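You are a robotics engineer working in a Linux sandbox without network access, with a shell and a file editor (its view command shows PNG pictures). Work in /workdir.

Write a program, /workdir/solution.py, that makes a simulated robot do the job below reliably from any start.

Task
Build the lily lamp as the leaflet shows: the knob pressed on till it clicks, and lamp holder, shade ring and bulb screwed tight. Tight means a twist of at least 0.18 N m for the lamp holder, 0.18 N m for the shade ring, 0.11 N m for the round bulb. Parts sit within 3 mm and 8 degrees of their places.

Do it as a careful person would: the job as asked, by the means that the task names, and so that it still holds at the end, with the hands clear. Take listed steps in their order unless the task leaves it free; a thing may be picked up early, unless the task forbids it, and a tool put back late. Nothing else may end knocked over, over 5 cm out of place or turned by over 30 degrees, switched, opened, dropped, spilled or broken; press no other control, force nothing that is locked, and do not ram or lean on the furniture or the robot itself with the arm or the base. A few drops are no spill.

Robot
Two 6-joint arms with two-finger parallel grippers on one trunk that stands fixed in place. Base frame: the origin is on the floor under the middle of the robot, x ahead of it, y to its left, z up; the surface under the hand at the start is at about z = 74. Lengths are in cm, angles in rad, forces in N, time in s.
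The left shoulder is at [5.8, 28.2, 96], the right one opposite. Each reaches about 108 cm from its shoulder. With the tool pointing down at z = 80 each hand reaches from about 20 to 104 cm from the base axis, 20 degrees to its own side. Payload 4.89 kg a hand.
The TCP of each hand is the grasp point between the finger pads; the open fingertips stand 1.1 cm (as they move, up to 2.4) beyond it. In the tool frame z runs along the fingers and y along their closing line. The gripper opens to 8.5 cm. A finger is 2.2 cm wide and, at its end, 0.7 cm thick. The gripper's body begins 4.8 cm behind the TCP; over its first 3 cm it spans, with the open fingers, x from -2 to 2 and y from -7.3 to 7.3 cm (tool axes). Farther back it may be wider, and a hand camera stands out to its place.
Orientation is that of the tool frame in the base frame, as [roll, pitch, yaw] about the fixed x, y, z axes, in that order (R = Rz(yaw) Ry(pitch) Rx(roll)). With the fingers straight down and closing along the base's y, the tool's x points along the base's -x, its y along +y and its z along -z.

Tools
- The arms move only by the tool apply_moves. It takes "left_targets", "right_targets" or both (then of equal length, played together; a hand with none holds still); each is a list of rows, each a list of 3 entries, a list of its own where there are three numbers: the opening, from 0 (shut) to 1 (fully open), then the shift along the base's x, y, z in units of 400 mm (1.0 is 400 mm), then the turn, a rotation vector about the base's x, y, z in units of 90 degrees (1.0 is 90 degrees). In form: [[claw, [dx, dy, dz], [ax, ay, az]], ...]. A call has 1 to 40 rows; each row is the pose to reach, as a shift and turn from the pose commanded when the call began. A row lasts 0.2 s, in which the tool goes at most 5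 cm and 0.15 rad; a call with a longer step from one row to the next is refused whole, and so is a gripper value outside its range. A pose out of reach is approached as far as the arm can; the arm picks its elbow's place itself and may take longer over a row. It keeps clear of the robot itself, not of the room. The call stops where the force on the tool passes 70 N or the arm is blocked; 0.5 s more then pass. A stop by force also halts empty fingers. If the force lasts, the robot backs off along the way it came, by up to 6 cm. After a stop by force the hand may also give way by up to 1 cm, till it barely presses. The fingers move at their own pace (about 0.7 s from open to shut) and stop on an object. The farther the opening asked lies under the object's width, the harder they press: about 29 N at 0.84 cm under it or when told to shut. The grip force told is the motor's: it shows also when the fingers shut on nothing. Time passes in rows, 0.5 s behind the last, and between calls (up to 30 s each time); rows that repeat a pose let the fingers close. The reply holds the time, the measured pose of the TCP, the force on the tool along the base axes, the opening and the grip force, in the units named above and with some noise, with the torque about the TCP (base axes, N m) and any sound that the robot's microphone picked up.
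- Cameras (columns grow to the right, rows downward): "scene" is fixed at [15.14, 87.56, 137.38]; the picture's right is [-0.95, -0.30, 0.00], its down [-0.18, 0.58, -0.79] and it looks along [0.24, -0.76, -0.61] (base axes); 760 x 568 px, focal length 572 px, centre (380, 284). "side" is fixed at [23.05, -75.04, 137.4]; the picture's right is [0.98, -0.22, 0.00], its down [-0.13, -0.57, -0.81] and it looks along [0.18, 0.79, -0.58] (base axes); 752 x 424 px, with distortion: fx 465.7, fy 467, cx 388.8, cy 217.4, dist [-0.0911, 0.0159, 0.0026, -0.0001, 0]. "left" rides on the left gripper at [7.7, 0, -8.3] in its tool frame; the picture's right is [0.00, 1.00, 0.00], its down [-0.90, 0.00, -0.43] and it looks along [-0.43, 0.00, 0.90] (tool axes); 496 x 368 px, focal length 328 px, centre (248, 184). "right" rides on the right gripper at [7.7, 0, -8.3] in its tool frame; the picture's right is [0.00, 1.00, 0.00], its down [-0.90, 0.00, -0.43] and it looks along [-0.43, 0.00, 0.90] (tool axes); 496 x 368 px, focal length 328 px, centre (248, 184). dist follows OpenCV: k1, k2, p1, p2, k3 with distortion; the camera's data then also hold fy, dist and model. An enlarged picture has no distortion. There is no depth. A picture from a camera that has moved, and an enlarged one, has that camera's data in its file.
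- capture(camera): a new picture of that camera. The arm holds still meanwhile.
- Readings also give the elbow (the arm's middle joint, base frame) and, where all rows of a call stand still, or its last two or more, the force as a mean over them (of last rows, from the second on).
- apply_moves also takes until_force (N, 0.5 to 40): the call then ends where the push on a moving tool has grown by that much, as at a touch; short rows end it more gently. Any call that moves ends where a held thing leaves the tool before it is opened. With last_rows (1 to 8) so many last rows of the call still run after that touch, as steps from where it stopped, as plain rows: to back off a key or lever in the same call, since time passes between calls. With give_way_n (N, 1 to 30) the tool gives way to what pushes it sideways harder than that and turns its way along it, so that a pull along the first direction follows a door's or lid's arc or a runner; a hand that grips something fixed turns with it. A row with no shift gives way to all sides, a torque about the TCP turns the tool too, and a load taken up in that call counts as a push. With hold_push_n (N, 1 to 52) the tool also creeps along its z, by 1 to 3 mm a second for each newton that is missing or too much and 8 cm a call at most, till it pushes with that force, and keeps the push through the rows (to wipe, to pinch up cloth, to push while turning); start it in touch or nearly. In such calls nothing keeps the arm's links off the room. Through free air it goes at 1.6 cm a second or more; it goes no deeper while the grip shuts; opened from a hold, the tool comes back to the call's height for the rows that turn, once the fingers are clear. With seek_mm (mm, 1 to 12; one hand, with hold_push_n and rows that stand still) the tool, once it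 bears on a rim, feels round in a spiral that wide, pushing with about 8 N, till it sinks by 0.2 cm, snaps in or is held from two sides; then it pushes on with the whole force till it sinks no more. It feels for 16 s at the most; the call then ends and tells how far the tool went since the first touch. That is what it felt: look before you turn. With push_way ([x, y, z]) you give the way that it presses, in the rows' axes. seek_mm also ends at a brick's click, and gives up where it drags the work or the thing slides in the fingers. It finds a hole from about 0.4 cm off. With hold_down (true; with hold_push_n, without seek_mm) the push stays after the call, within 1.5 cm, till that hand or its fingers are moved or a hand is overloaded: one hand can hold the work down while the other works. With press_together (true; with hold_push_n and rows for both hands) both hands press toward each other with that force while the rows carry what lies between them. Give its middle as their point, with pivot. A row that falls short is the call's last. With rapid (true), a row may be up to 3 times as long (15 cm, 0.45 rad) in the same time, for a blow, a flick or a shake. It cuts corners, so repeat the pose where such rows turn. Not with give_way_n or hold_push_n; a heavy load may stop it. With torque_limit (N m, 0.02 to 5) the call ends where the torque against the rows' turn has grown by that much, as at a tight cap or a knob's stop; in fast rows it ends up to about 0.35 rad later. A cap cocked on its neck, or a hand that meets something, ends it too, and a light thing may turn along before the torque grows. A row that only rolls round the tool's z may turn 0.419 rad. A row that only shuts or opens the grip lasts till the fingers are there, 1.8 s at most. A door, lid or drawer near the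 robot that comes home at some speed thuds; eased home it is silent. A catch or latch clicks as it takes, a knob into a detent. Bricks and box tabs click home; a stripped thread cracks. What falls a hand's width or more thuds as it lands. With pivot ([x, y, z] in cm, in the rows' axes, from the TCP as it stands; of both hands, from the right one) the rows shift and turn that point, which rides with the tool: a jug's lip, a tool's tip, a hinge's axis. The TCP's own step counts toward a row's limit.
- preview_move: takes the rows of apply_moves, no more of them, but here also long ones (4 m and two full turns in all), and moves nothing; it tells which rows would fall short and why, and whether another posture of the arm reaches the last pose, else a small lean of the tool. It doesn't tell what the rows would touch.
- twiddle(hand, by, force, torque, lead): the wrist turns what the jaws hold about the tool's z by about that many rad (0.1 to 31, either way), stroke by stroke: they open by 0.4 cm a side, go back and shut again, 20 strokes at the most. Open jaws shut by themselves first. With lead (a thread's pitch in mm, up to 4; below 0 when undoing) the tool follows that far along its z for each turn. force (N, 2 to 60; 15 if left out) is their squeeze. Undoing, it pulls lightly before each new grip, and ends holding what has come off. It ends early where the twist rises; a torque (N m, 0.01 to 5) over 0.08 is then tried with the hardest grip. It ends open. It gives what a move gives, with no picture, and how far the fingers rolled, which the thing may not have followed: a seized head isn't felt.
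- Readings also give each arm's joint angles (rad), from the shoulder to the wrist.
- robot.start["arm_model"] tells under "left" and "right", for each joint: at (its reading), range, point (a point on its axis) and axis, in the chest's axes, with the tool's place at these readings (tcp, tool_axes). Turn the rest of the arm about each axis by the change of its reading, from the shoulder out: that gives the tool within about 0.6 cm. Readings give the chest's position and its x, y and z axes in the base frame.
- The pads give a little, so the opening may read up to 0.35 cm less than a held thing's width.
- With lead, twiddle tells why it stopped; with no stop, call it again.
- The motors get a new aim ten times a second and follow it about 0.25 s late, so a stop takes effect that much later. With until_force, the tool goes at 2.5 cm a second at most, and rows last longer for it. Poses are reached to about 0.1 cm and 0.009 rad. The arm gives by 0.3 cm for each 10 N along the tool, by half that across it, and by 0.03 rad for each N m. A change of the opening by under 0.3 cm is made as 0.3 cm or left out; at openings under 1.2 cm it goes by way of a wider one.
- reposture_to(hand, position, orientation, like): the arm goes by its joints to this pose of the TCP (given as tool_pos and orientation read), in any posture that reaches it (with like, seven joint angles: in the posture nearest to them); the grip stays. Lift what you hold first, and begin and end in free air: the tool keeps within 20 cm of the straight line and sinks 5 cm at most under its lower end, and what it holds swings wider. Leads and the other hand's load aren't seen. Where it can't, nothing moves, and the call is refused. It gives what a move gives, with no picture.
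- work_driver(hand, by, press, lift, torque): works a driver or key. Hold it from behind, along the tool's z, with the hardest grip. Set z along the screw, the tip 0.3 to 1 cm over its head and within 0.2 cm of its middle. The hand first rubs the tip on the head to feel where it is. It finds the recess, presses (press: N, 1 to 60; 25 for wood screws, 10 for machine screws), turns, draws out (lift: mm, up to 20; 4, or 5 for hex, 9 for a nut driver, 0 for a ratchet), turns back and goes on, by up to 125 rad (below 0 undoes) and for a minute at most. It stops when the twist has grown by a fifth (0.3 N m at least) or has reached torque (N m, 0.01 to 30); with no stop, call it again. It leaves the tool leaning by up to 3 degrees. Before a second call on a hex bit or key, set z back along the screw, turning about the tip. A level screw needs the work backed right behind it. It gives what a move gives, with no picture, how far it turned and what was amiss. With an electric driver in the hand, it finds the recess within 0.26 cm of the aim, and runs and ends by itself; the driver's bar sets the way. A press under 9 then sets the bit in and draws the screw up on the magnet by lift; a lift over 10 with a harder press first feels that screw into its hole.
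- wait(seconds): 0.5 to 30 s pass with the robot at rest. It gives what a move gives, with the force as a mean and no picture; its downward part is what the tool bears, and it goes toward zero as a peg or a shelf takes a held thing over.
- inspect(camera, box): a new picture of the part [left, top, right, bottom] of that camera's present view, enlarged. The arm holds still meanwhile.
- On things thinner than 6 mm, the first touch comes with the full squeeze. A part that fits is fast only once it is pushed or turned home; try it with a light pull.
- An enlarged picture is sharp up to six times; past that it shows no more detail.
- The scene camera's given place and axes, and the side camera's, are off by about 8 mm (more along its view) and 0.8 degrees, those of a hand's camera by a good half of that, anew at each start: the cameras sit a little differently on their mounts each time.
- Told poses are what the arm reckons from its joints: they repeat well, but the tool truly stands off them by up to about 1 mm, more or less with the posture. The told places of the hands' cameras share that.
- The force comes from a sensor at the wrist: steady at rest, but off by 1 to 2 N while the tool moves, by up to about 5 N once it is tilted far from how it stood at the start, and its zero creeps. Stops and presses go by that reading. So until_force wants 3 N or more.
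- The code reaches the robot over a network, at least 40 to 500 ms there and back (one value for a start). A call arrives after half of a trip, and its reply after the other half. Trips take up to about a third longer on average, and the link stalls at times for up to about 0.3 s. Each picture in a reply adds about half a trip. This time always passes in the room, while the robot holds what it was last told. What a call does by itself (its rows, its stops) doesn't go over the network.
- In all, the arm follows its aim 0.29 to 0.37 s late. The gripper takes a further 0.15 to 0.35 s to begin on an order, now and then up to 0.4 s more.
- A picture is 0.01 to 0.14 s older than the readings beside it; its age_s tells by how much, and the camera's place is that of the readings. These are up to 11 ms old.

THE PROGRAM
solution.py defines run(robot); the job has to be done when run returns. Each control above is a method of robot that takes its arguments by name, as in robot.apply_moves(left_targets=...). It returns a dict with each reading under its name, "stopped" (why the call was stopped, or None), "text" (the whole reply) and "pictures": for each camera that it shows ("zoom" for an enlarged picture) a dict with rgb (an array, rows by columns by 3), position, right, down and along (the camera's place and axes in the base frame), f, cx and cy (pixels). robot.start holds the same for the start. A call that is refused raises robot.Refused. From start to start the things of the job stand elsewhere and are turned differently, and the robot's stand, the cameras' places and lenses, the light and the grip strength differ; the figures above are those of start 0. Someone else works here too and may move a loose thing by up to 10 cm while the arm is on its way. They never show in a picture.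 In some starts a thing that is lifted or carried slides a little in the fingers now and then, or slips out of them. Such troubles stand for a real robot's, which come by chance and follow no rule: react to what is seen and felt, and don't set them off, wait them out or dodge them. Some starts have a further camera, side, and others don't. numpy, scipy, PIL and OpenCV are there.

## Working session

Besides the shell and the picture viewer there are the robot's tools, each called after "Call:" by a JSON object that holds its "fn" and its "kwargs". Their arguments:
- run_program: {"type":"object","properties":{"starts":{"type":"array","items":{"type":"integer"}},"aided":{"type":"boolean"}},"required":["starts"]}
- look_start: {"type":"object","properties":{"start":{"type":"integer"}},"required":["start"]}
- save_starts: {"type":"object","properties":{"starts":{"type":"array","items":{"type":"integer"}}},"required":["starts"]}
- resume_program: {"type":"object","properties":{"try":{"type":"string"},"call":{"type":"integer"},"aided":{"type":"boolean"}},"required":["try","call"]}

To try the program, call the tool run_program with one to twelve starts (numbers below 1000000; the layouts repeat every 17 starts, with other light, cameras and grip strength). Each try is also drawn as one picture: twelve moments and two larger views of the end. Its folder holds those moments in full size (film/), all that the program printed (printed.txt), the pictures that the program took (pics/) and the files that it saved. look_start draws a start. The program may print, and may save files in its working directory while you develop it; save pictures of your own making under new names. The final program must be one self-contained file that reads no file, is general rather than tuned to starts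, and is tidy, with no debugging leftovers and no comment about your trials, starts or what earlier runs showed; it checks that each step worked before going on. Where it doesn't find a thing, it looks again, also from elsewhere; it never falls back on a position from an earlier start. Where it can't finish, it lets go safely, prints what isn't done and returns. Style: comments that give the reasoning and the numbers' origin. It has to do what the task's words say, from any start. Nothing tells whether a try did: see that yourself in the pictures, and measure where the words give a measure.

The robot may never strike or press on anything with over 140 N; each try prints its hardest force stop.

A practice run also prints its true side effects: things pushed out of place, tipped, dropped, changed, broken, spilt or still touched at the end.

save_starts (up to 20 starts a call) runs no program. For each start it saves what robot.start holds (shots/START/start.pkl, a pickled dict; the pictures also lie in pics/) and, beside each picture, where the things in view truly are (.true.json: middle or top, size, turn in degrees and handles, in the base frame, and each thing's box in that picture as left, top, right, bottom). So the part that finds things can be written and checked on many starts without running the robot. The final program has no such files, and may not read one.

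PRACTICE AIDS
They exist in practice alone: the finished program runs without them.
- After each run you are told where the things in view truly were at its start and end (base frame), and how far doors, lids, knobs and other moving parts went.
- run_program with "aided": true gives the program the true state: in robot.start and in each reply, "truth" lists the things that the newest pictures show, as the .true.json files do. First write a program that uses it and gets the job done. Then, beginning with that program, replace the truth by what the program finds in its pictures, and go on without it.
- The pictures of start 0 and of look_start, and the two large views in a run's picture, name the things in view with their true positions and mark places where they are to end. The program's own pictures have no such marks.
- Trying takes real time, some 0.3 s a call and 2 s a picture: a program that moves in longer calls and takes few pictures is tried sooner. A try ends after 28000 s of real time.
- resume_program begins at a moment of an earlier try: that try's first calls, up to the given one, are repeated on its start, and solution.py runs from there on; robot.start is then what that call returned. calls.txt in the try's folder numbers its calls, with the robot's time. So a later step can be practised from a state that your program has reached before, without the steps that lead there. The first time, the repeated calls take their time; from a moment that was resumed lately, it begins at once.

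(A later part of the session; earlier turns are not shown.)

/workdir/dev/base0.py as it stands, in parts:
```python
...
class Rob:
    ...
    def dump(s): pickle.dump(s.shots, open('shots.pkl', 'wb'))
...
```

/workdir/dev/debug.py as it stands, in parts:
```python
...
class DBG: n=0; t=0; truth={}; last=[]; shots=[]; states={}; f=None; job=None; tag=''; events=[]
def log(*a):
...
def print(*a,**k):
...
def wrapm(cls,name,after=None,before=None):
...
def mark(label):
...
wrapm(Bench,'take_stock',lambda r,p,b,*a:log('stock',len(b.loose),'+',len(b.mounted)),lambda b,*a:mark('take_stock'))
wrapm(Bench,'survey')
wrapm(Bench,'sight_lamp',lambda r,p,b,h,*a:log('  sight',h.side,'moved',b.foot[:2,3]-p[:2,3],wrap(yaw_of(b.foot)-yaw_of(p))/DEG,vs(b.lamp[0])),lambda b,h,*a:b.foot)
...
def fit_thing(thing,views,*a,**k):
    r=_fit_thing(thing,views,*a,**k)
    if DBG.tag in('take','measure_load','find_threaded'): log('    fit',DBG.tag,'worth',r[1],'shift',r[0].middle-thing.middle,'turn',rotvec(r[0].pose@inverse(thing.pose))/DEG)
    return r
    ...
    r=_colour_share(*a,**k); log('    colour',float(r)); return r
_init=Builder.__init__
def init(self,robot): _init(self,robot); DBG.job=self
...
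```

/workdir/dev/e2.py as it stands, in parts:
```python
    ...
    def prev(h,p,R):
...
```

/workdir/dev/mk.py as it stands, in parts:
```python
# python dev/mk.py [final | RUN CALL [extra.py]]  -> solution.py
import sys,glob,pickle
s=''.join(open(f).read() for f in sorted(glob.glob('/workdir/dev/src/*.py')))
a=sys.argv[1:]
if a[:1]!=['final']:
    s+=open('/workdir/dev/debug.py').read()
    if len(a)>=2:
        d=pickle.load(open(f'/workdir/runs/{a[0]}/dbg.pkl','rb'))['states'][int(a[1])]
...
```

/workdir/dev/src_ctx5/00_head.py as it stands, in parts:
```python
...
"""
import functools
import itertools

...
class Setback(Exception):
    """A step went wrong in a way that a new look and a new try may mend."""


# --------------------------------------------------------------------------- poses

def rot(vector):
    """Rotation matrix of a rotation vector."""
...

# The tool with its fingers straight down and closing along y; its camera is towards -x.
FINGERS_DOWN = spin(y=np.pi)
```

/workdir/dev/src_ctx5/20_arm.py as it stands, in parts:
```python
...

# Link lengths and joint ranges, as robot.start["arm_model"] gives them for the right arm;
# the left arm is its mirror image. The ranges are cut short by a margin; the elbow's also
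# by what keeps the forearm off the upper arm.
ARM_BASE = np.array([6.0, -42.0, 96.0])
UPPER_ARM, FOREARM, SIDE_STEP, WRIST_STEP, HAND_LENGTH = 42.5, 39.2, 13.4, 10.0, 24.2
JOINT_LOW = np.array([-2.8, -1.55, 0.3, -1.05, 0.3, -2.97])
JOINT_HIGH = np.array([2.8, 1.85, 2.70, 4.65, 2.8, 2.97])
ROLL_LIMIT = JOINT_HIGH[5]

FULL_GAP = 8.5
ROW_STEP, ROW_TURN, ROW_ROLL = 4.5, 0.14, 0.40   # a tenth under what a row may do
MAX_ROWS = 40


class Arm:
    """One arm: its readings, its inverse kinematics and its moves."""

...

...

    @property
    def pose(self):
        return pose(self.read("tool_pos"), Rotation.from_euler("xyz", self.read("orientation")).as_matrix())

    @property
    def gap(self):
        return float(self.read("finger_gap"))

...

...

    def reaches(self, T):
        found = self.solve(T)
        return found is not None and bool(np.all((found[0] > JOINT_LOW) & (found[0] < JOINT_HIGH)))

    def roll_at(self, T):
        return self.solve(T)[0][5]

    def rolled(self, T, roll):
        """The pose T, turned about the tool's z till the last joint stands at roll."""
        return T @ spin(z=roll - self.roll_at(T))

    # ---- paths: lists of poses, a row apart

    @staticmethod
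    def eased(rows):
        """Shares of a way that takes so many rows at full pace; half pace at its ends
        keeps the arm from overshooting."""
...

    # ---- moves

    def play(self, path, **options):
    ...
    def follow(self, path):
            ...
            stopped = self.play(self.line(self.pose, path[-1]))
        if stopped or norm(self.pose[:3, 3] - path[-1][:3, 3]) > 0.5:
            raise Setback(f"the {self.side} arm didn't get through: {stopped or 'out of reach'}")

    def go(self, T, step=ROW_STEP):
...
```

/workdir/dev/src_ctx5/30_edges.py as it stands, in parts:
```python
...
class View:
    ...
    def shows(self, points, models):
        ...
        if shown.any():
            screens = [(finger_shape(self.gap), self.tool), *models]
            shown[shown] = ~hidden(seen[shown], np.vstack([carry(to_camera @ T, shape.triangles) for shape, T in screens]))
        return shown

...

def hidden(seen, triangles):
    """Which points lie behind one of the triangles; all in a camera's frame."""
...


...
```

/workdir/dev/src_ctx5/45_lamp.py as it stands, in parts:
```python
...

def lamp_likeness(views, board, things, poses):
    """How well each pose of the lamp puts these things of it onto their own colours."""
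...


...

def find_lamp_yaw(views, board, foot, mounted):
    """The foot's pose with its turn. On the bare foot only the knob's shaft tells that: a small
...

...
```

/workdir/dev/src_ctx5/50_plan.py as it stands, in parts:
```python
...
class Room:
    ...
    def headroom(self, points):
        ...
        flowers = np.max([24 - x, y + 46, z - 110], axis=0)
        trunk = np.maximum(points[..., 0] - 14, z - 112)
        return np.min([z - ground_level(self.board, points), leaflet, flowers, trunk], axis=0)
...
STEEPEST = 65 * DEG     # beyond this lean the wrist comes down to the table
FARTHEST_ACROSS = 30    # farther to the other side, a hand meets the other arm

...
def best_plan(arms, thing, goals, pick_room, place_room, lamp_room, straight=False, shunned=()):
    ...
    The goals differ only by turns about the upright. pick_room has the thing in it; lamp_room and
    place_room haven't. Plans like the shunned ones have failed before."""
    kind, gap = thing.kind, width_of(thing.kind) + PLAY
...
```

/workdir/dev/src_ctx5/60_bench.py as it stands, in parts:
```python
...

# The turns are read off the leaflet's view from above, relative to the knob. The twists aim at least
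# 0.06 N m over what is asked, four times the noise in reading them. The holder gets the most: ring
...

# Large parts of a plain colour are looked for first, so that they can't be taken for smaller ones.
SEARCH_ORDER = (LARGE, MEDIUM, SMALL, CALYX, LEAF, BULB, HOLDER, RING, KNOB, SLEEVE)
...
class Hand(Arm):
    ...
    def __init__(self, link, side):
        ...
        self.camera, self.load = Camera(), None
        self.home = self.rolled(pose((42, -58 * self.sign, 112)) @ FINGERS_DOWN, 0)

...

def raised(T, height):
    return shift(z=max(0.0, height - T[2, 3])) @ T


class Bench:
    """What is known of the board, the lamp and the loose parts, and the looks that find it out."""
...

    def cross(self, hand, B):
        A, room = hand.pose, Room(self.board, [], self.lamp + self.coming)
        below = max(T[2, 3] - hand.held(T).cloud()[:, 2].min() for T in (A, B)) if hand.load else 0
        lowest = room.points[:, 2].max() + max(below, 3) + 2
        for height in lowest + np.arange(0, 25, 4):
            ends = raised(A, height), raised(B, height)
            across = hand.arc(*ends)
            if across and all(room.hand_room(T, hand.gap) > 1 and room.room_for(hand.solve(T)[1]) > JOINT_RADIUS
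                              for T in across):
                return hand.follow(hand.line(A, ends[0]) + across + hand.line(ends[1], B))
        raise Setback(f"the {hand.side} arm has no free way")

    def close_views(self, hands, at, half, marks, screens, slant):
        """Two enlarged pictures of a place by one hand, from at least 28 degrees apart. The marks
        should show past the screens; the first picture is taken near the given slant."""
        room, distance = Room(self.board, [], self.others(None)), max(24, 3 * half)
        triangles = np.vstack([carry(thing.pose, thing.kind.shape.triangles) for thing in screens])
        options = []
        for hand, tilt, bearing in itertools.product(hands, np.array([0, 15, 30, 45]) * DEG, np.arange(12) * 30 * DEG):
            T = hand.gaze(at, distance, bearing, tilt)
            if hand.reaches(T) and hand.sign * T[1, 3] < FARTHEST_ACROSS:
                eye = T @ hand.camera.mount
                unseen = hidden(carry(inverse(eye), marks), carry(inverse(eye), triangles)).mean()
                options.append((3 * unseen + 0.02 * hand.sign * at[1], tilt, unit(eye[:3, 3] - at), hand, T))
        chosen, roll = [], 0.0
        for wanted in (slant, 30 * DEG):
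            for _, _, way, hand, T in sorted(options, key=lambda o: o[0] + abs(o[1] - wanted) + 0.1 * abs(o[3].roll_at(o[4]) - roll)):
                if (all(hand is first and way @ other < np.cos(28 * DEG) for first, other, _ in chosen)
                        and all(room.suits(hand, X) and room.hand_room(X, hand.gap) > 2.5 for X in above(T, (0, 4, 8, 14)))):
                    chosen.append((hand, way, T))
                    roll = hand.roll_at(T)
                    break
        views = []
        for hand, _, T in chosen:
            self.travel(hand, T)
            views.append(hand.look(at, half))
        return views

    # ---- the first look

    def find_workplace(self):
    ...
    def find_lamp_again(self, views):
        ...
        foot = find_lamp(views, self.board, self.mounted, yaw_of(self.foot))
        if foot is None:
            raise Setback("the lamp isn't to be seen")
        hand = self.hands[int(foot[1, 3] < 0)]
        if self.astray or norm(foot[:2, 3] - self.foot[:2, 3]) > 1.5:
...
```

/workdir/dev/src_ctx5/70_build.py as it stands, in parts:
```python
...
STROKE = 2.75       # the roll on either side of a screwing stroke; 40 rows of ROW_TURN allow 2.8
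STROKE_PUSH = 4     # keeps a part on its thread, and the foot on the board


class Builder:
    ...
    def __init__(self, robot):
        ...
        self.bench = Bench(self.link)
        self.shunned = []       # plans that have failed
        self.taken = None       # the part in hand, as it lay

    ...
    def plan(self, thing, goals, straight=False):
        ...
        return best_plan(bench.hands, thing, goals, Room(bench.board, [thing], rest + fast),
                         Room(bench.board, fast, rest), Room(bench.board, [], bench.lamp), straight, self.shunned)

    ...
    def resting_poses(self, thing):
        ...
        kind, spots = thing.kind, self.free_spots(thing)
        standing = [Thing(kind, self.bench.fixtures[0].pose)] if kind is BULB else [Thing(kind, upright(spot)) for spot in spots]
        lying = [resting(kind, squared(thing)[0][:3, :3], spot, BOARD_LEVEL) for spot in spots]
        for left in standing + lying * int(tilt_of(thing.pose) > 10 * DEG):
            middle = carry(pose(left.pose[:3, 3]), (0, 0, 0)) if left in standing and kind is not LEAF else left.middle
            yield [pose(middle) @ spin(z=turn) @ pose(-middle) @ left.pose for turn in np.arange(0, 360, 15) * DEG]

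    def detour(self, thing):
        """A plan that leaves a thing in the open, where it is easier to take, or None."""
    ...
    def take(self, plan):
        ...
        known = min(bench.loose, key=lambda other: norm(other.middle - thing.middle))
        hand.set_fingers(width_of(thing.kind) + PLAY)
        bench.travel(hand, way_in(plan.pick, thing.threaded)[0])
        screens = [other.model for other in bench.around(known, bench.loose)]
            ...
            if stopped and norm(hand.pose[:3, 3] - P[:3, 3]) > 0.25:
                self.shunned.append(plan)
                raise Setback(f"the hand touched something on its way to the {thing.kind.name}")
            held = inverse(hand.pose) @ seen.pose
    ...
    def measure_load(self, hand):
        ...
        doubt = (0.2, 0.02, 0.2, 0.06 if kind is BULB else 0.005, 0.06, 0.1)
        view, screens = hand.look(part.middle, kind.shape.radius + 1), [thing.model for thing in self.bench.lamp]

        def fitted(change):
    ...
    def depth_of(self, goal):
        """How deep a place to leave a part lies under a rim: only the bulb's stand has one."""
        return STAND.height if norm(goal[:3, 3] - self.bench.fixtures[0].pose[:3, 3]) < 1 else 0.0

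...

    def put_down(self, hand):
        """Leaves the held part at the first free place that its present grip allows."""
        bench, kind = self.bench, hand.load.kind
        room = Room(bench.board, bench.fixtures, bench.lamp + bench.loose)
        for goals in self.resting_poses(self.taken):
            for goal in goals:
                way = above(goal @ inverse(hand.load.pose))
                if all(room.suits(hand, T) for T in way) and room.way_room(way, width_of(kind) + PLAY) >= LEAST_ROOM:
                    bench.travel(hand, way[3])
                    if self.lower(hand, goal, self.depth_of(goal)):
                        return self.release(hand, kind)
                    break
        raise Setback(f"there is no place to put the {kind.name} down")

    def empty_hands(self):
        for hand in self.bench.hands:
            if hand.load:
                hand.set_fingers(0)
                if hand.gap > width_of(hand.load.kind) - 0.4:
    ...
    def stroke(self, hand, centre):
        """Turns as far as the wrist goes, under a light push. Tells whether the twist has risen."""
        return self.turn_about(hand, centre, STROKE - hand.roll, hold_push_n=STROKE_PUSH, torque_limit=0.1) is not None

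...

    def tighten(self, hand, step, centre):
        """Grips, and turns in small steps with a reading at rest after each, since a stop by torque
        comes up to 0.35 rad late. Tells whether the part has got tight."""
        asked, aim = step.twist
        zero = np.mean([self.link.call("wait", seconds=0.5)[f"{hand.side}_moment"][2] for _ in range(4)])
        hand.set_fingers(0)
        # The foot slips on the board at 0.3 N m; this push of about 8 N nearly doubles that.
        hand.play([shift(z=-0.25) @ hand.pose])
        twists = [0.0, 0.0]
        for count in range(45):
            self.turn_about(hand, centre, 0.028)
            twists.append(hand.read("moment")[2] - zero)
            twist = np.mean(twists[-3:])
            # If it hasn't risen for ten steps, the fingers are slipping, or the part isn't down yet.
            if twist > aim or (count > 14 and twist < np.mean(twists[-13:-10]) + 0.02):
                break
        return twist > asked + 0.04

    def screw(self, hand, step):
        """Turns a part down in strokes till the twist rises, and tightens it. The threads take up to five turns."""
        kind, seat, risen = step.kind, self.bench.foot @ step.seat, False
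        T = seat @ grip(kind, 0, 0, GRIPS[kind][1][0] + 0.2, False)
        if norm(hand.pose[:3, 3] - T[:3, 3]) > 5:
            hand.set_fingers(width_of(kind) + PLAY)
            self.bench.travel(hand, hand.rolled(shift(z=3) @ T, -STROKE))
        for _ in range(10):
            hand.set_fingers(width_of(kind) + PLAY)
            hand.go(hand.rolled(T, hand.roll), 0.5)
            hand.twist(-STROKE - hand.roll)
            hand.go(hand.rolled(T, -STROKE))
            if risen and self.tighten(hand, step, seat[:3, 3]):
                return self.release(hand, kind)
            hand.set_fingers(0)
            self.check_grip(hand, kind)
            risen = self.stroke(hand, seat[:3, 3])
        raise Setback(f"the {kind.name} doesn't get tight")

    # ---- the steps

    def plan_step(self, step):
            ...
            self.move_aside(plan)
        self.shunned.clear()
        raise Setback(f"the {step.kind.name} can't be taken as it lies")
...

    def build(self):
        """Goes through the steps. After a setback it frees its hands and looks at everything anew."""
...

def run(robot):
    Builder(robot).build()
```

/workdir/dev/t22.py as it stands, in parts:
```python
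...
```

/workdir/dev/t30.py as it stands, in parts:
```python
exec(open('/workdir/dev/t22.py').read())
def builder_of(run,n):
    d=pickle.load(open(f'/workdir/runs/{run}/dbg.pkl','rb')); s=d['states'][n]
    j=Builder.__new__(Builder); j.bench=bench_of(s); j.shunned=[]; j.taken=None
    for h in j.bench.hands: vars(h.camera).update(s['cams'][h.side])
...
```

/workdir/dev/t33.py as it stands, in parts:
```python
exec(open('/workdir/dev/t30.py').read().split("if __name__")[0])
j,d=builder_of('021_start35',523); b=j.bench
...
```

Call:
{"fn": "run_program", "kwargs": {"starts": [30], "aided": true}}

```text
start 30: the program crashed; ended at 8 s after 23 calls; force stops 0; side effects: none; picture: runs/023_start30/film.png
truly, at the start (base frame, cm): lamp foot middle [44.0, 5.0, 82.4], turned -90.0 degrees; stem sleeve middle [25.4, 9.9, 76.3], turned 24.0 degrees; stem leaf middle [29.0, 43.9, 76.2], turned 126.0 degrees; stem sleeve middle [42.4, 22.4, 76.3], turned -153.0 degrees; stem leaf middle [25.3, 25.2, 75.8], turned -3.0 degrees; stem sleeve middle [30.2, 34.6, 76.3], turned -101.0 degrees; green star calyx middle [51.5, 18.0, 75.5], turned -90.0 degrees; large petal whorl middle [46.0, 36.5, 76.8], turned -90.0 degrees; medium petal whorl middle [48.0, -13.5, 77.1], turned -90.0 degrees; small petal whorl middle [44.5, -32.7, 77.3], turned -2.0 degrees; lamp holder middle [31.3, -10.2, 77.3], turned 93.0 degrees; shade ring middle [24.2, -26.7, 75.5], turned 27.0 degrees; round bulb middle [26.9, -3.8, 76.5], turned -17.0 degrees; dimmer knob middle [37.6, -6.0, 75.7], turned 176.0 degrees; lily lamp leaflet middle [69.8, 3.2, 87.3], turned -89.0 degrees; red plug middle [62.6, -45.9, 74.7], turned -90.0 degrees
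truly, at the end (base frame, cm): lamp foot middle [44.0, 5.0, 82.4], turned -90.0 degrees; stem sleeve middle [25.4, 9.9, 76.3], turned 24.0 degrees; stem leaf middle [29.0, 43.9, 76.2], turned 126.0 degrees; stem sleeve middle [42.4, 22.4, 76.3], turned -153.0 degrees; stem leaf middle [25.3, 25.2, 75.8], turned -3.0 degrees; stem sleeve middle [30.2, 34.6, 76.3], turned -101.0 degrees; green star calyx middle [51.5, 18.0, 75.5], turned -90.0 degrees; large petal whorl middle [46.0, 36.5, 76.8], turned -90.0 degrees; medium petal whorl middle [48.0, -13.5, 77.1], turned -90.0 degrees; small petal whorl middle [44.5, -32.7, 77.3], turned -2.0 degrees; lamp holder middle [31.3, -10.2, 77.3], turned 93.0 degrees; shade ring middle [24.2, -26.7, 75.5], turned 27.0 degrees; round bulb middle [26.9, -3.8, 76.5], turned -17.0 degrees; dimmer knob middle [37.6, -6.0, 75.7], turned 176.0 degrees; white lead middle [51.7, -64.5, 74.3]; red lead middle [51.7, -49.5, 74.3]
Traceback (most recent call last):
  File "solution.py", line 2064, in run
    E=h.rolled(pose(h.base*[1,1,0]+unit(o)*max(norm(o),45)+[0,0,112],rot(between(T[:3,2],-UP))@T[:3,:3]),h.roll_at(T))
  File "solution.py", line 393, in rolled
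    return T @ spin(z=roll - self.roll_at(T))
                             ~~~~~~~~~~~~^^^
  File "solution.py", line 389, in roll_at
    return self.solve(T)[0][5]
           ~~~~~~~~~~~~~^^^
TypeError: 'NoneType' object is not subscriptable
```

```bash
cd /workdir; python - <<'EOF'
s=open('dev/x40.py').read()
s=s.replace("""            E=h.rolled(pose(h.base*[1,1,0]+unit(o)*max(norm(o),45)+[0,0,112],rot(between(T[:3,2],-UP))@T[:3,:3]),h.roll_at(T))
""","""            E=h.rolled(pose(h.base*[1,1,0]+unit(o)*np.clip(norm(o),45,66)+[0,0,112],rot(between(T[:3,2],-UP))@T[:3,:3]),h.roll_at(T))
""")
open('dev/x40.py','w').write(s)
EOF
python dev/mk.py dev/x40.py
```

```text
(no output)
```

Call:
{"fn": "run_program", "kwargs": {"starts": [30], "aided": true}}

```text
start 30: the program ran to its end; ended at 86 s after 1202 calls; force stops 0; side effects: none; picture: runs/024_start30/film.png
truly, at the start (base frame, cm): lamp foot middle [44.0, 5.0, 82.4], turned -90.0 degrees; stem sleeve middle [25.4, 9.9, 76.3], turned 24.0 degrees; stem leaf middle [29.0, 43.9, 76.2], turned 126.0 degrees; stem sleeve middle [42.4, 22.4, 76.3], turned -153.0 degrees; stem leaf middle [25.3, 25.2, 75.8], turned -3.0 degrees; stem sleeve middle [30.2, 34.6, 76.3], turned -101.0 degrees; green star calyx middle [51.5, 18.0, 75.5], turned -90.0 degrees; large petal whorl middle [46.0, 36.5, 76.8], turned -90.0 degrees; medium petal whorl middle [48.0, -13.5, 77.1], turned -90.0 degrees; small petal whorl middle [44.5, -32.7, 77.3], turned -2.0 degrees; lamp holder middle [31.3, -10.2, 77.3], turned 93.0 degrees; shade ring middle [24.2, -26.7, 75.5], turned 27.0 degrees; round bulb middle [26.9, -3.8, 76.5], turned -17.0 degrees; dimmer knob middle [37.6, -6.0, 75.7],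 turned 176.0 degrees; lily lamp leaflet middle [69.8, 3.2, 87.3], turned -89.0 degrees; red plug middle [62.6, -45.9, 74.7], turned -90.0 degrees
truly, at the end (base frame, cm): lamp foot middle [44.0, 5.0, 82.4], turned -90.0 degrees; stem sleeve middle [25.4, 9.9, 76.3], turned 24.0 degrees; stem leaf middle [29.0, 43.9, 76.2], turned 126.0 degrees; stem sleeve middle [42.4, 22.4, 76.3], turned -153.0 degrees; stem leaf middle [25.3, 25.2, 75.8], turned -3.0 degrees; stem sleeve middle [30.2, 34.6, 76.3], turned -101.0 degrees; green star calyx middle [51.5, 18.0, 75.5], turned -90.0 degrees; large petal whorl middle [46.0, 36.5, 76.8], turned -90.0 degrees; medium petal whorl middle [48.0, -13.5, 77.1], turned -90.0 degrees; small petal whorl middle [44.5, -32.7, 77.3], turned -2.0 degrees; lamp holder middle [31.3, -10.2, 77.3], turned 93.0 degrees; shade ring middle [24.2, -26.7, 75.5], turned 27.0 degrees; round bulb middle [26.9, -3.8, 76.5], turned -17.0 degrees; dimmer knob middle [37.6, -6.0, 75.7], turned 176.0 degrees; white lead middle [51.7, -64.5, 74.3]; red lead middle [51.7, -49.5, 74.3]
```

```bash
cd /workdir; cat > dev/t31.py <<'EOF'
exec(open('/workdir/dev/t22.py').read())
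import re,collections
np.set_printoptions(precision=1,suppress=True,linewidth=200)
out=pickle.load(open('/workdir/runs/024_start30/prev.pkl','rb'))
why=lambda t:(re.search(r'\(row \d+: ([^;]*);',t) or [0,'ok'])[1]
print(collections.Counter(why(o[3]) for o in out))
b=Bench(FakeLink()); H={h.side:h for h in b.hands}
def seg(p,a,c):
    t=np.clip((p-a)@(c-a)/((c-a)@(c-a)),0,1); return norm(p-a-t[...,None]*(c-a))
B=np.array([6,-42,96.])
def arm(q):
    o,ac=np.array([np.cos(q[0]),np.sin(q[0]),0]),np.array([-np.sin(q[0]),np.cos(q[0]),0])
    e=B+42.5*(np.sin(q[1])*o+np.cos(q[1])*UP); return B+13.8*ac,e+13.8*ac,e
M=np.array([1,-1,1]); oa,oe,_=(x*M for x in arm([-0.765,-0.29]))
rows=[]
for side,T,path,t,r in out:
    h=H[side]; w=why(t)
    if 'joint' in w or 'REF' in t: continue
    bad=[int(x) for x in re.search(r'short: row ([\d, ]+)',t)[1].replace(',',' ').split()] if w!='ok' else []
    for i,X in enumerate(path):
        if bad and i+1>bad[0]: break
        if not h.solve(X) or (bad and bad[0]-3<i+1<bad[0]) or (i<9 and not bad): continue
        q,pl=h.solve(X); pl=pl*h.mirror; a,e,el=arm(q)
        P=carry(X,[(0,0,0),(0,0,-8),(0,0,-16),(8.5,0,-9.5)])*h.mirror
        rows.append(('ok' if i+1 not in bad else w[-10:],q,P,pl,a,e,el))
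W=np.array([r[0] for r in rows]); 
F=np.array([[seg(P[:3],oa,oe).min(),seg(P[3],oa,oe),seg(pl[:2],oa,oe).min(),seg(P[:3],a,e).min(),seg(P[3],a,e),seg(P[3],el,pl[2]),seg(P[:3],el,pl[2]).min(),e[1],e[0],q[1],q[4],min(P[:,0].min(),pl[:2,0].min())] for w,q,P,pl,a,e,el in rows])
pickle.dump((W,F),open('/tmp/F.pkl','wb'))
print('other: axis cam wrist | upper: axis cam | fore: cam axis | elbow y x q2 q5 minx')
print('ok min\n',np.sort(F[W=='ok'],0)[[0,3,10,30]]); print(np.sort(F[W=='ok'],0)[-1])
O=F[W==' other arm']; print(len(O),'other: sorted min(axis,cam+3,wrist)',np.sort(np.minimum(np.minimum(O[:,0],O[:,1]+3),O[:,2]))[-12:])
print(F[W=="bot's body"])
EOF
python dev/t31.py | cut -c1-200 | head -90
```

```text
Counter({'ok': 1089, 'the arm would meet the other arm': 69, "the arm would meet the robot's body": 39, 'joint 6 at its end (1 is at the shoulder)': 3})
other: axis cam wrist | upper: axis cam | fore: cam axis | elbow y x q2 q5 minx
ok min
 [[ 11.2   6.5  10.2  10.4  11.5   4.9  12.5 -57.1 -31.5  -1.1   0.5  -3.7]
 [ 12.3   8.7  11.9  11.1  13.    5.5  12.5 -55.1 -30.9  -1.    0.6  -0.3]
 [ 13.1  10.5  13.3  12.7  15.8   6.7  12.6 -51.8 -29.2  -1.    0.6   1.8]
 [ 14.7  12.4  14.8  15.8  18.5   8.2  12.9 -46.3 -25.2  -0.9   0.7   4.5]]
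[ 96.5 105.   98.9  52.1  62.3  33.3  23.2  -0.   37.2   1.4   2.6  54.9]
69 other: sorted min(axis,cam+3,wrist) [13.5 13.5 13.5 13.6 13.6 13.7 14.  14.4 14.5 14.7 14.9 15. ]
[[ 75.3  67.9  65.   14.    7.8  22.5  18.6  -5.6  -3.1  -1.    1.6  19.1]
 [ 62.4  71.6  55.5  11.   20.6  20.6  18.6 -13.3 -22.2  -1.1   1.6  12.2]
 [ 75.1  71.4  64.9  14.7  10.3  17.7  18.6  -5.8  -3.3  -1.    1.6  17.7]
 [ 34.4  36.4  38.7  32.9  38.3  16.2  15.9 -11.1   3.1   0.7   2.    2.6]
 [ 66.   69.2  63.2  13.5  21.7  30.7  20.1 -13.2 -10.4  -0.8   1.3  19.5]
 [ 67.9  76.6  64.5  14.4  23.3  31.8  21.4  -4.5  -0.6  -1.    1.   19.3]
 [ 57.4  65.4  54.1  12.9  18.2  19.9  19.5 -21.3 -27.8  -1.1   1.4   9.8]
 [ 54.9  63.3  49.7  27.6  26.7  11.8  15.9 -22.4  15.4   0.4   2.   20.8]
 [ 61.   53.3  56.2  14.6  15.5  27.4  19.3 -17.7 -26.1  -1.1   1.5  11.3]
 [ 64.   70.3  56.1  22.1  31.2  18.7  18.6  -9.3 -11.2  -0.9   1.6  14.7]
 [ 73.8  84.   72.1  12.3  22.8  22.   18.4 -17.    1.4  -0.5   1.6  23.3]
 [ 70.3  79.5  60.9  12.4  21.2  25.3  18.6  -6.  -10.6  -1.1   1.6  16.9]
 [ 55.7  64.7  48.2  31.5  36.1  11.8  12.5 -25.7   7.4   0.2   2.6  19.1]
 [ 70.8  72.9  63.   15.5  27.5  30.9  20.3  -5.7  -2.1  -1.    1.3  19.2]
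 [ 63.4  56.9  56.5  10.1   8.   23.3  18.6 -11.7 -22.6  -1.2   1.6  11.8]
 [ 62.1  60.1  54.   22.1  24.5  18.6  19.3  -7.6 -12.2  -1.    1.4  12.6]
 [ 67.8  69.3  58.6  28.1  23.9  15.8  12.8 -27.9  11.5   0.1   2.6  24. ]
 [ 30.1  40.3  42.9  27.6  35.1  16.4  17.   -9.    8.7   0.8   1.6   5.2]
 [ 46.4  52.4  42.9  31.9  24.8  13.3  12.7 -55.3 -19.7  -0.6   2.6   1.6]
 [ 65.6  58.4  57.3  26.4  28.   25.   20.   -9.3 -11.2  -0.9   1.3  16. ]
 [ 71.3  74.4  64.7  16.1  26.6  31.7  21.2  -4.7   0.4  -1.    1.1  19.5]
 [ 74.1  79.8  65.3  24.6  32.9  32.9  22.6  -4.4  -0.9  -1.    0.7  19.2]
 [ 26.8  36.1  33.2  39.1  37.4   9.3  13.5 -35.3  -6.9   0.1   2.4  -2.7]
 [ 32.7  43.1  29.5  39.9  34.6  13.7  16.6 -26.4  -0.8   0.2   1.9  10.3]
 [ 74.1  73.9  64.1  18.1  12.8  17.9  19.1  -8.4  -7.   -0.9   1.5  19.2]
 [ 75.7  70.6  64.9  16.2  20.9  25.8  18.6  -4.9   2.9  -0.9   1.6  19.7]
 [ 22.4  15.2  24.4  43.8  54.1  24.6  15.1 -13.8  -0.4   0.6   2.1   3.7]
 [ 18.5  26.4  17.1  42.9  51.9  15.1  13.6  -3.9   5.6   1.    2.4  11. ]
 [ 64.7  74.3  55.5  41.3  44.1  12.9  12.5 -23.1  22.9   0.5   2.6  35.8]
 [ 72.6  80.6  67.8  11.6  19.1  22.3  19.5  -9.2  -0.9  -0.8   1.4  21.8]
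 [ 27.3  20.2  26.   44.2  52.2  29.1  18.6 -23.3   1.6   0.3   1.6  14.4]
 [ 54.   63.4  46.5  42.4  49.7  15.8  12.5 -26.7   5.5   0.2   2.6  29.9]
 [ 26.2  32.1  26.1  43.8  47.6  18.7  18.9 -22.3   1.4   0.4   1.5  12. ]
 [ 64.1  74.1  54.4  42.8  48.4  13.5  12.5 -27.7   6.2   0.1   2.6  35.5]
 [ 68.9  78.   59.9  16.5  28.4  25.3  18.6 -10.1 -12.   -0.9   1.6  18.1]
 [ 60.9  70.8  55.3  12.7  21.   17.9  17.7 -21.8 -26.8  -1.    1.7  11.6]
 [ 19.8  17.5  19.5  47.4  52.2  12.7  12.6 -29.6  -6.2   0.3   2.6  -1.4]
 [ 27.2  36.7  25.9  44.2  40.9  17.   18.6 -22.4   2.    0.3   1.6  14.2]
 [ 80.1  76.3  83.3  10.4  12.6  19.4  20.7 -20.8  25.6  -0.6   1.2  14.2]]
```

```bash
cd /workdir; python - <<'EOF'
import re
def sub(f,a,b,n=1):
    s=open(f).read(); assert s.count(a)>=1,(f,a); open(f,'w').write(s.replace(a,b) if n==0 else s.replace(a,b,n))
f='dev/src/45_lamp.py'
s=open(f).read()
a=s.index('def lamp_likeness'); b=s.index('def find_lamp_yaw')
s=s[:a]+'''def lamp_likeness(views, board, things, poses, screens=()):
    """How well each pose of the lamp puts these things of it onto their own colours. Only the
    points count that the screens, (shape, pose) pairs, leave in sight from high above."""
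    eye, scores, weights = inverse(shift(z=50) @ spin(x=np.pi)), [], []
    for thing in things:
        cloud = thing.kind.shape.cloud(0.5)
        points = carry(thing.pose, cloud[cloud[:, 2] <= thing.kind.painted[1]])
        if screens:
            points = points[~hidden(carry(eye, points), triangles_of(screens, eye))]
        if len(points):
            scores.append(mean_over(views, [view.likeness(thing.kind, board) for view in views],
                                    points[::len(points) // 80 + 1], poses))
            weights.append(len(points))
    return np.average(scores, axis=0, weights=weights)


def find_lamp(views, board, mounted, yaw):
    """The foot's pose to a centimetre, from overviews of the board; None if they don't show it."""
    xs, ys = (np.arange(-half, half) for half in BOARD_HALF)
    poses = np.array([upright(carry(board, (x, y, 0)), yaw) for x in xs for y in ys])
    things = assembled(np.eye(4), mounted)
    scores = lamp_likeness(views, board, [thing for thing in things if thing.kind in (FOOT, CALYX, LARGE, MEDIUM, SMALL)],
                           poses, [thing.model for thing in things])
    return poses[scores.argmax()] if scores.max() > 0.45 else None


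'''+s[b:]
open(f,'w').write(s)
f='dev/src/30_edges.py'
sub(f,'''            screens = [(finger_shape(self.gap), self.tool), *models]
            shown[shown] = ~hidden(seen[shown], np.vstack([carry(to_camera @ T, shape.triangles) for shape, T in screens]))
''','''            screens = [(finger_shape(self.gap), self.tool), *models]
            shown[shown] = ~hidden(seen[shown], triangles_of(screens, to_camera))
''')
sub(f,'''def hidden(seen, triangles):''','''def triangles_of(models, to_camera):
    """The triangles of (shape, pose) pairs in a camera's frame."""
    return np.vstack([carry(to_camera @ T, shape.triangles) for shape, T in models])


def hidden(seen, triangles):''')
EOF
cat > dev/t34.py <<'EOF'
exec(open('/workdir/dev/t22.py').read())
_ll=lamp_likeness
def lamp_likeness(*a,**k):
    s=_ll(*a,**k); P=a[3]; i=s.argmax(); far=norm(P[:,:2,3]-P[i,:2,3])>8
    print('   best %.2f second %.2f'%(s[i],s[far].max()),P[i,:2,3],end=' '); return s
for run in sys.argv[1:]:
    S=rv(run); groups=[]
    for n,s in S.items():
        if s['tag']=='survey':
            if groups and n-groups[-1][-1]['n']<=4: groups[-1].append(s)
            else: groups.append([s])
    seen=set()
    for g in groups:
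        st=g[0]['state']
        if len(st['mounted']) in seen: continue
        seen.add(len(st['mounted'])); t=time.time()
        find_lamp([s.view for s in g[:6]],st['board'],things(st['mounted']),yaw_of(st['foot'])); print(run,len(st['mounted']),st['foot'][:2,3],'%.1fs'%(time.time()-t))
EOF
export OMP_NUM_THREADS=1; python dev/t34.py 021_start30 021_start32 021_start34 021_start35 021_start31 021_start39
```

```text
   best 0.87 second 0.36 [43.77  4.69] 021_start30 0 [43.99  5.01] 0.9s
   best 0.65 second 0.47 [44.53  5.  ] 021_start30 11 [43.97  4.99] 2.0s
   best 0.88 second 0.36 [43.65  9.96] 021_start32 0 [44.01 10.02] 0.6s
   best 0.62 second 0.29 [43.55 10.05] 021_start32 1 [44.04  9.99] 0.7s
   best 0.70 second 0.52 [44.54 10.05] 021_start32 9 [43.99 10.03] 1.4s
   best 0.86 second 0.37 [48.38 10.25] 021_start34 0 [48.99 10.02] 0.8s
   best 0.60 second 0.36 [49.5  10.01] 021_start34 6 [48.98  9.96] 0.8s
   best 0.65 second 0.46 [49.52 10.  ] 021_start34 12 [49.02  9.96] 2.1s
   best 0.88 second 0.36 [73.56  5.26] 021_start35 0 [73.99  4.99] 0.8s
   best 0.75 second 0.33 [73.48  5.01] 021_start35 1 [74.    4.97] 0.8s
   best 0.87 second 0.37 [48.72 10.4 ] 021_start31 0 [49.    9.95] 0.7s
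   best 0.87 second 0.35 [43.3  0. ] 021_start39 0 [43.81  0.3 ] 0.8s
```

```bash
cd /workdir; cat > dev/ed.py <<'EOF'
def sub(f,a,b):
    f='/workdir/dev/src/'+f if '/' not in f else f
    s=open(f).read(); assert s.count(a)==1,(f,s.count(a),a); open(f,'w').write(s.replace(a,b))
def span(f,a,b,new):
    f='/workdir/dev/src/'+f
    s=open(f).read(); assert s.count(a)==1,(f,s.count(a),a); i=s.index(a); j=s.index(b,i+1) if b else len(s); open(f,'w').write(s[:i]+new+s[j:])
EOF
python - <<'EOF'
exec(open('/workdir/dev/ed.py').read())
sub('00_head.py','''    """A step went wrong in a way that a new look and a new try may mend."""
''','''    """A step went wrong in a way that a new look and a new try may mend."""


class OutOfReach(Setback):
    """An arm can't get to a pose; it has touched nothing."""
''')
f='20_arm.py'
span(f,'# Link lengths and joint ranges','FULL_GAP = 8.5','''# Link lengths and joint ranges, as robot.start["arm_model"] gives them for the right arm;
# the left arm is its mirror image. The ranges are cut short by a margin, and to where
# preview_move finds the elbow clear of the trunk and the hand clear of the forearm.
ARM_BASE = np.array([6.0, -42.0, 96.0])
UPPER_ARM, FOREARM, SIDE_STEP, WRIST_STEP, HAND_LENGTH = 42.5, 39.2, 13.4, 10.0, 24.2
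JOINT_LOW = np.array([-2.8, -0.72, 0.3, -1.05, 0.55, -2.97])
JOINT_HIGH = np.array([2.8, 1.85, 2.70, 4.65, 2.5, 2.97])
# Where the tool waits while the other arm works, and the first two joints there.
PARKING, PARKED_JOINTS = np.array([42.0, -58.0, 112.0]), (-0.765, -0.29)
# Balls round these points of the tool and round the wrist's joints keep the hand as far
# from the axis of an upper arm as preview_move wants it.
HAND_POINTS, HAND_BALL = np.array([(0, 0, 0), (0, 0, -12), (6, 0, -9.5)]), 15.0

''')
sub(f,'''class Arm:
''','''def upper_arm(q1, q2):
    """The two ends of the right upper arm's axis."""
    out, across = np.array([np.cos(q1), np.sin(q1), 0]), np.array([-np.sin(q1), np.cos(q1), 0])
    return ARM_BASE + SIDE_STEP * across + np.outer((0, UPPER_ARM), np.sin(q2) * out + np.cos(q2) * UP)


def distance_to_line(points, a, b):
    share = np.clip((points - a) @ (b - a) / norm(b - a) ** 2, 0, 1)
    return norm(points - a - share[:, None] * (b - a)).min()


class Arm:
''')
span(f,'    def reaches(self, T):','    def rolled(','''    def reaches(self, T):
        """Whether the joints allow T, with the hand clear of its own upper arm and of the parked one."""
        found = self.solve(T)
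        if found is None or np.any((found[0] < JOINT_LOW) | (found[0] > JOINT_HIGH)):
            return False
        hand = np.vstack([carry(T, HAND_POINTS), found[1][:2]]) * self.mirror
        return all(distance_to_line(hand, *ends) > HAND_BALL
                   for ends in (upper_arm(*found[0][:2]), upper_arm(*PARKED_JOINTS) * [1, -1, 1]))

    def roll_at(self, T):
        found = self.solve(T)
        if found is None:
            raise OutOfReach(f"the {self.side} arm is too short")
        return found[0][5]

''')
sub(f,'''    # ---- moves
''','''    def climbs(self, T, height):
        """Ways from T up to a height. The first is straight. Far out and close in the arm
        can't do that, so the second rises a little and swings upright to where it moves freely."""
        out, low = (T[:3, 3] - self.base) * [1, 1, 0], shift(z=5) @ T
        easy = pose(self.base * [1, 1, 0] + unit(out) * np.clip(norm(out), 45, 66) + height * UP,
                    rot(between(T[:3, 2], -UP)) @ T[:3, :3])
        swing = self.arc(low, self.rolled(easy, self.roll_at(T)))
        return [(self.line(T, raised(T, height)), [])] + ([(self.line(T, low), swing)] if swing else [])

    # ---- moves
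''')
sub(f,'''        if stopped or norm(self.pose[:3, 3] - path[-1][:3, 3]) > 0.5:
            raise Setback(f"the {self.side} arm didn't get through: {stopped or 'out of reach'}")
''','''        if stopped:
            raise Setback(f"the {self.side} arm didn't get through: {stopped}")
        if norm(self.pose[:3, 3] - path[-1][:3, 3]) > 0.5:
            raise OutOfReach(f"the {self.side} arm fell short")
''')
sub('00_head.py','''# The tool with its fingers''','''def raised(T, height):
    return shift(z=max(0.0, height - T[2, 3])) @ T


# The tool with its fingers''')
sub('50_plan.py','points[..., 0] - 14,','points[..., 0] - 16,')
f='60_bench.py'
sub(f,'''def raised(T, height):
    return shift(z=max(0.0, height - T[2, 3])) @ T


''','')
sub(f,'pose((42, -58 * self.sign, 112))','pose(PARKING * self.mirror)')
span(f,'    def cross(self, hand, B):','    # ---- the first look','''    def cross(self, hand, B):
        """Takes the first free way to B that is all within the arm's reach, or else the one that is most so."""
        A, room = hand.pose, Room(self.board, [], self.lamp + self.coming + self.loose)
        below = max(T[2, 3] - hand.held(T).cloud()[:, 2].min() for T in (A, B)) if hand.load else 0
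        lowest = max(thing.cloud()[:, 2].max() for thing in self.lamp + self.coming) + max(below, 3) + 2

        def free(T):
            return (room.hand_room(T, hand.gap) > 1 and room.room_for(hand.solve(T)[1]) > JOINT_RADIUS
                    and (not hand.load or room.room_for(hand.held(T).cloud(0.6)) > 1))

        ways = []
        for height in lowest + np.arange(0, 25, 4):
            for (up, out), (down, back) in itertools.product(hand.climbs(A, height), hand.climbs(B, height)):
                across = hand.arc((up + out)[-1], (down + back)[-1])
                if across and all(map(free, out + across + back)):
                    ways.append(up + out + across + (down + back)[-2::-1] + [B])
                    if all(map(hand.reaches, ways[-1])):
                        return hand.follow(ways[-1])
        if not ways:
            raise OutOfReach(f"the {hand.side} arm has no free way")
        return hand.follow(min(ways, key=lambda way: sum(not hand.reaches(T) for T in way)))

    def close_views(self, hands, at, half, marks, screens, slant):
        """Two enlarged pictures of a place by one hand, from at least 28 degrees apart. The marks
        should show past the screens; the first picture is taken near the given slant."""
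        room, distance = Room(self.board, [], self.others(None)), max(24, 3 * half)
        options = []
        for hand, tilt, bearing in itertools.product(hands, np.array([0, 15, 30, 45]) * DEG, np.arange(12) * 30 * DEG):
            T = hand.gaze(at, distance, bearing, tilt)
            if hand.reaches(T) and hand.sign * T[1, 3] < FARTHEST_ACROSS:
                to_camera = inverse(T @ hand.camera.mount)
                unseen = hidden(carry(to_camera, marks), triangles_of([thing.model for thing in screens], to_camera))
                options.append((3 * unseen.mean() + 0.02 * hand.sign * at[1], tilt, hand, T))
        views, roll = [], 0.0
        for wanted in (slant, 30 * DEG):
            options.sort(key=lambda o: o[0] + abs(o[1] - wanted) + 0.1 * abs(o[2].roll_at(o[3]) - roll))
            for _, _, hand, T in options:
                way = unit((T @ hand.camera.mount)[:3, 3] - at)
                if (all(view.camera is hand.camera and way @ unit(view.eye[:3, 3] - at) < np.cos(28 * DEG) for view in views)
                        and all(room.suits(hand, X) and room.hand_room(X, hand.gap) > 2.5 for X in above(T, (0, 4, 8)))):
                    with contextlib.suppress(OutOfReach):
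                        self.travel(hand, T)
                        views.append(hand.look(at, half))
                        roll = hand.roll
                        break
        return views

''')
sub('00_head.py','import functools\n','import contextlib\nimport functools\n')
sub(f,'''        if foot is None:
            raise Setback("the lamp isn't to be seen")
''','''        if foot is None and self.astray:
            raise Setback("the lamp isn't to be seen")
        foot = self.foot if foot is None else foot      # the close pictures will tell
''')
span(f,'# The turns are read off','# Large parts of a plain','''# The turns are read off the leaflet's view from above, relative to the knob. Screwing the holder and
# the ring takes the parts under them along by 1 to 4 degrees, so those are set a little the other way.
# The twists aim at least 0.06 N m over what is asked, four times the noise in reading them. The holder
# gets the most: ring and bulb pass their twist on to it, and if it gave way it would take the whorls round.
DRAG = 2
HOLDER_TOP = 14.2 + HOLDER.height
STEPS = [Step(KNOB, FOOT_TOP, FOOT_TOP + SHAFT_LENGTH, place=SHAFT[:2]),
         Step(SLEEVE, 2.2, ROD_TOP), Step(LEAF, 5.0, ROD_TOP, 200 + DRAG),
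         Step(SLEEVE, 6.2, ROD_TOP), Step(LEAF, 9.0, ROD_TOP, 20 + DRAG),
         Step(SLEEVE, 10.2, ROD_TOP), Step(CALYX, 13.0, ROD_TOP, DRAG),
         Step(HOLDER, 14.2, 14.7, twist=(0.18, 0.34)),
         Step(LARGE, 14.8, HOLDER_TOP, DRAG), Step(MEDIUM, 16.0, HOLDER_TOP, 30 + DRAG),
         Step(SMALL, 17.2, HOLDER_TOP, DRAG),
         Step(RING, 18.4, 18.9, twist=(0.18, 0.245)), Step(BULB, 17.5, 18.35, twist=(0.11, 0.17))]

''')
EOF
grep -n "ROLL_LIMIT" dev/src/*
```

```text
(no output)
```

```bash
cd /workdir; python - <<'EOF'
exec(open('/workdir/dev/ed.py').read())
sub('20_arm.py','''        swing = self.arc(low, self.rolled(easy, self.roll_at(T)))
''','''        swing = self.solve(easy) and self.arc(low, self.rolled(easy, self.roll_at(T)))
''')
f='70_build.py'
sub(f,'''        self.shunned = []       # plans that have failed
''','''        self.tried = []         # plans that have been begun; after a setback another grip is chosen
''')
sub(f,'straight, self.shunned)','straight, self.tried)')
sub(f,'self.shunned.clear()','self.tried.clear()')
sub(f,'''                self.shunned.append(plan)
''','')
sub(f,'''        hand.set_fingers(width_of(thing.kind) + PLAY)
        bench.travel(hand, way_in(''','''        self.tried.append(plan)
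        hand.set_fingers(width_of(thing.kind) + PLAY)
        bench.travel(hand, way_in(''')
sub('50_plan.py',"Plans like the shunned ones have failed before.","Plans like the shunned ones are passed over.")
span(f,'        for left in standing + lying','    def detour','''        for left in standing + lying * int(tilt_of(thing.pose) > 10 * DEG):
            yield [pose(left.middle) @ spin(z=turn) @ pose(-left.middle) @ left.pose for turn in np.arange(0, 360, 15) * DEG]

''')
sub(f,'''        standing = [Thing(kind, self.bench.fixtures[0].pose)] if kind is BULB else [Thing(kind, upright(spot)) for spot in spots]
''','''        standing = ([Thing(kind, self.bench.stand.pose)] if kind is BULB
                    else [resting(kind, np.eye(3), spot, BOARD_LEVEL) for spot in spots])
''')
sub(f,'self.bench.fixtures[0].pose[:3, 3]','self.bench.stand.pose[:3, 3]')
sub('60_bench.py','''    @property
    def coming(self):''','''    @property
    def stand(self):
        return self.fixtures[0]

    @property
    def coming(self):''')
sub(f,'''        view, screens = hand.look(part.middle, kind.shape.radius + 1), [thing.model for thing in self.bench.lamp]
''','''        view = hand.look(part.middle, kind.shape.radius + 1)
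        screens = [thing.model for thing in self.bench.lamp + [self.bench.stand]]
''')
span(f,'    def put_down(self, hand):','    def empty_hands','''    def put_down(self, hand):
        """Leaves the held part at the first free place that its grip allows, or else where it came from."""
        bench, kind = self.bench, hand.load.kind
        room = Room(bench.board, bench.fixtures, bench.lamp + bench.loose)

        def allowed(goal):
            way = above(goal @ inverse(hand.load.pose))
            return all(room.suits(hand, T) for T in way) and room.way_room(way, width_of(kind) + PLAY) >= LEAST_ROOM

        places = (next(filter(allowed, goals), None) for goals in self.resting_poses(self.taken))
        for goal in itertools.chain((goal for goal in places if goal is not None), [self.taken.pose]):
            with contextlib.suppress(OutOfReach):
                bench.travel(hand, shift(z=self.depth_of(goal) + HOVER) @ goal @ inverse(hand.load.pose))
                if self.lower(hand, goal, self.depth_of(goal)):
                    return self.release(hand, kind)
        raise Setback(f"there is no place to put the {kind.name} down")

''')
span(f,'    def tighten(self, hand, step, centre):','    # ---- the steps','''    def tighten(self, hand, step, centre):
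        """Grips, and turns in small steps with a reading at rest after each, since a stop by torque
        comes up to 0.35 rad late. Gives the greatest twist, as a mean of three readings."""
        zero = np.mean([self.link.call("wait", seconds=0.5)[f"{hand.side}_moment"][2] for _ in range(4)])
        hand.set_fingers(0)
        # The foot slips on the board at 0.3 N m; this push of about 8 N nearly doubles that.
        hand.play([shift(z=-0.25) @ hand.pose])
        readings, twists = [0.0, 0.0], []
        for _ in range(45):
            self.turn_about(hand, centre, 0.028)
            readings.append(hand.read("moment")[2] - zero)
            twists.append(np.mean(readings[-3:]))
            # If it hasn't risen for ten steps, the fingers are slipping, or the part isn't down yet.
            if twists[-1] > step.twist[1] or (len(twists) > 15 and twists[-1] < twists[-11] + 0.02):
                break
        return max(twists)

    def screw(self, hand, step):
        """Turns a part down in strokes till the twist rises, and tightens it. The threads take up to five turns."""
        kind, seat, risen = step.kind, self.bench.foot @ step.seat, False
        T = seat @ grip(kind, 0, 0, GRIPS[kind][1][0] + 0.2, False)
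        if norm(hand.pose[:3, 3] - T[:3, 3]) > 5:
            hand.set_fingers(width_of(kind) + PLAY)
            self.bench.travel(hand, hand.rolled(shift(z=3) @ T, -STROKE))
        for _ in range(10):
            hand.set_fingers(width_of(kind) + PLAY)
            hand.go(hand.rolled(T, hand.roll), 0.5)
            hand.twist(-STROKE - hand.roll)
            hand.go(hand.rolled(T, -STROKE))
            twist = self.tighten(hand, step, seat[:3, 3]) if risen else 0.0
            if twist > step.twist[0] + 0.04:
                return self.release(hand, kind)
            if twist < RISEN:       # a part that is nearly tight gets only a new grip; a stroke would overdo it
                hand.set_fingers(0)
                self.check_grip(hand, kind)
                risen = self.stroke(hand, seat[:3, 3])
        raise Setback(f"the {kind.name} doesn't get tight")

''')
sub(f,'hold_push_n=STROKE_PUSH, torque_limit=0.1)','hold_push_n=STROKE_PUSH, torque_limit=RISEN)')
sub(f,'''STROKE_PUSH = 4     # keeps a part on its thread, and the foot on the board
''','''STROKE_PUSH = 4     # keeps a part on its thread, and the foot on the board
RISEN = 0.1         # a twist (N m) that is twice what a free thread takes
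''')
span(f,'    def build(self):','def run(robot)','''    def step_back(self):
        """Takes the hands well away from the lamp, and tells which petals a last look finds turned."""
        bench, hand = self.bench, self.bench.hands[0]
        self.empty_hands()
        if bench.foot is None:
            return []
        bench.park(hand)
        things = bench.lamp
        views = bench.close_views([hand], carry(bench.foot, 12 * UP), 15, carry(bench.foot, [SHAFT]), things, 45 * DEG)
        turned_off = []
        for part in things[1:]:
            if part.kind in (LARGE, MEDIUM, SMALL):
                screens = [other.model for other in things if other is not part]
                seen, _ = fit_thing(part, views, screens, (0.1, 0.1, 0.1, 0.01, 0.01, 0.2), (0.8, 0.4, 0.2, 0.1))
                if abs(yaw_of(inverse(part.pose) @ seen.pose) + DRAG * DEG) > 8 * DEG:
                    turned_off.append(part.kind.name)
        return turned_off

    def build(self):
        """Goes through the steps. After a setback it frees its hands and looks at everything anew."""
        bench, setbacks = self.bench, [0] * len(STEPS)
        while len(bench.mounted) < len(STEPS) and max(setbacks) < ATTEMPTS:
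            try:
                self.get_ready()
                while len(bench.mounted) < len(STEPS):
                    self.mount(STEPS[len(bench.mounted)])
            except Setback as setback:
                setbacks[len(bench.mounted)] += 1
                print(f"Step {len(bench.mounted) + 1}: {setback}.")
        left = [step.kind.name for step in STEPS[len(bench.mounted):]]
        try:
            left += [f"{name} (turned too far)" for name in self.step_back()]
        except Setback as setback:
            print(f"While clearing the hands: {setback}.")
        print("Not done: " + ", ".join(left) + "." if left else "The lamp is built.")


''')
s=open('/workdir/dev/debug.py').read()
s=s.replace("if DBG.tag in('take','measure_load','find_threaded')","if DBG.tag in('take','measure_load','find_threaded','step_back')").replace("wrapm(Bench,'survey')","wrapm(Bench,'survey'); wrapm(Builder,'step_back',None,lambda j:mark('step_back'))")
s=s.replace("_init=Builder.__init__","""_follow=Arm.follow
def follow(self,path):
    try: _follow(self,path)
    except Setback as e: log('  FOLLOW',e,path[-1][:3,3],self.pose[:3,3],self.link.readings['text'].split('chest axes')[-1][-300:].replace('\\n',' | ')); raise
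Arm.follow=follow
_init=Builder.__init__""")
open('/workdir/dev/debug.py','w').write(s)
s=open('/workdir/dev/t30.py').read().replace('j.shunned','j.tried'); open('/workdir/dev/t30.py','w').write(s)
EOF
python dev/mk.py; cat > dev/t35.py <<'EOF'
exec(open('/workdir/dev/t30.py').read().split("if __name__")[0])
S=rv('021_start34'); s=S[532]; v=s.view; load=things([s['state']['loads']['right']])[0]
class H: 
    pose=s['tool']; gap=4.1
    def look(self,*a): return v
    def held(self,T): return Thing(BULB,T@self.load.pose)
h=H(); h.load=load
j,d=builder_of('021_start34',518); j.measure_load(h); print(tilt_of(h.held(h.pose).pose)/DEG,h.held(h.pose).pose[:3,3])
s=S[539]; v=s.view; h.pose=s['tool']; h.load=Thing(BULB,inverse(h.pose)@upright(j.bench.stand.pose[:3,3]+[0,0,0.1]));j.measure_load(h); print(tilt_of(h.held(h.pose).pose)/DEG,h.held(h.pose).pose[:3,3])
cv2.imwrite('/workdir/v/a.png',np.hstack([cv2.imread(S[n]['file']) for n in (527,532,539)]))
EOF
python dev/t35.py
```

```text
0.9535970131567573 [ 33.5  -15.15  74.98]
8.37011357375943 [ 33.45 -15.11  75.01]
```

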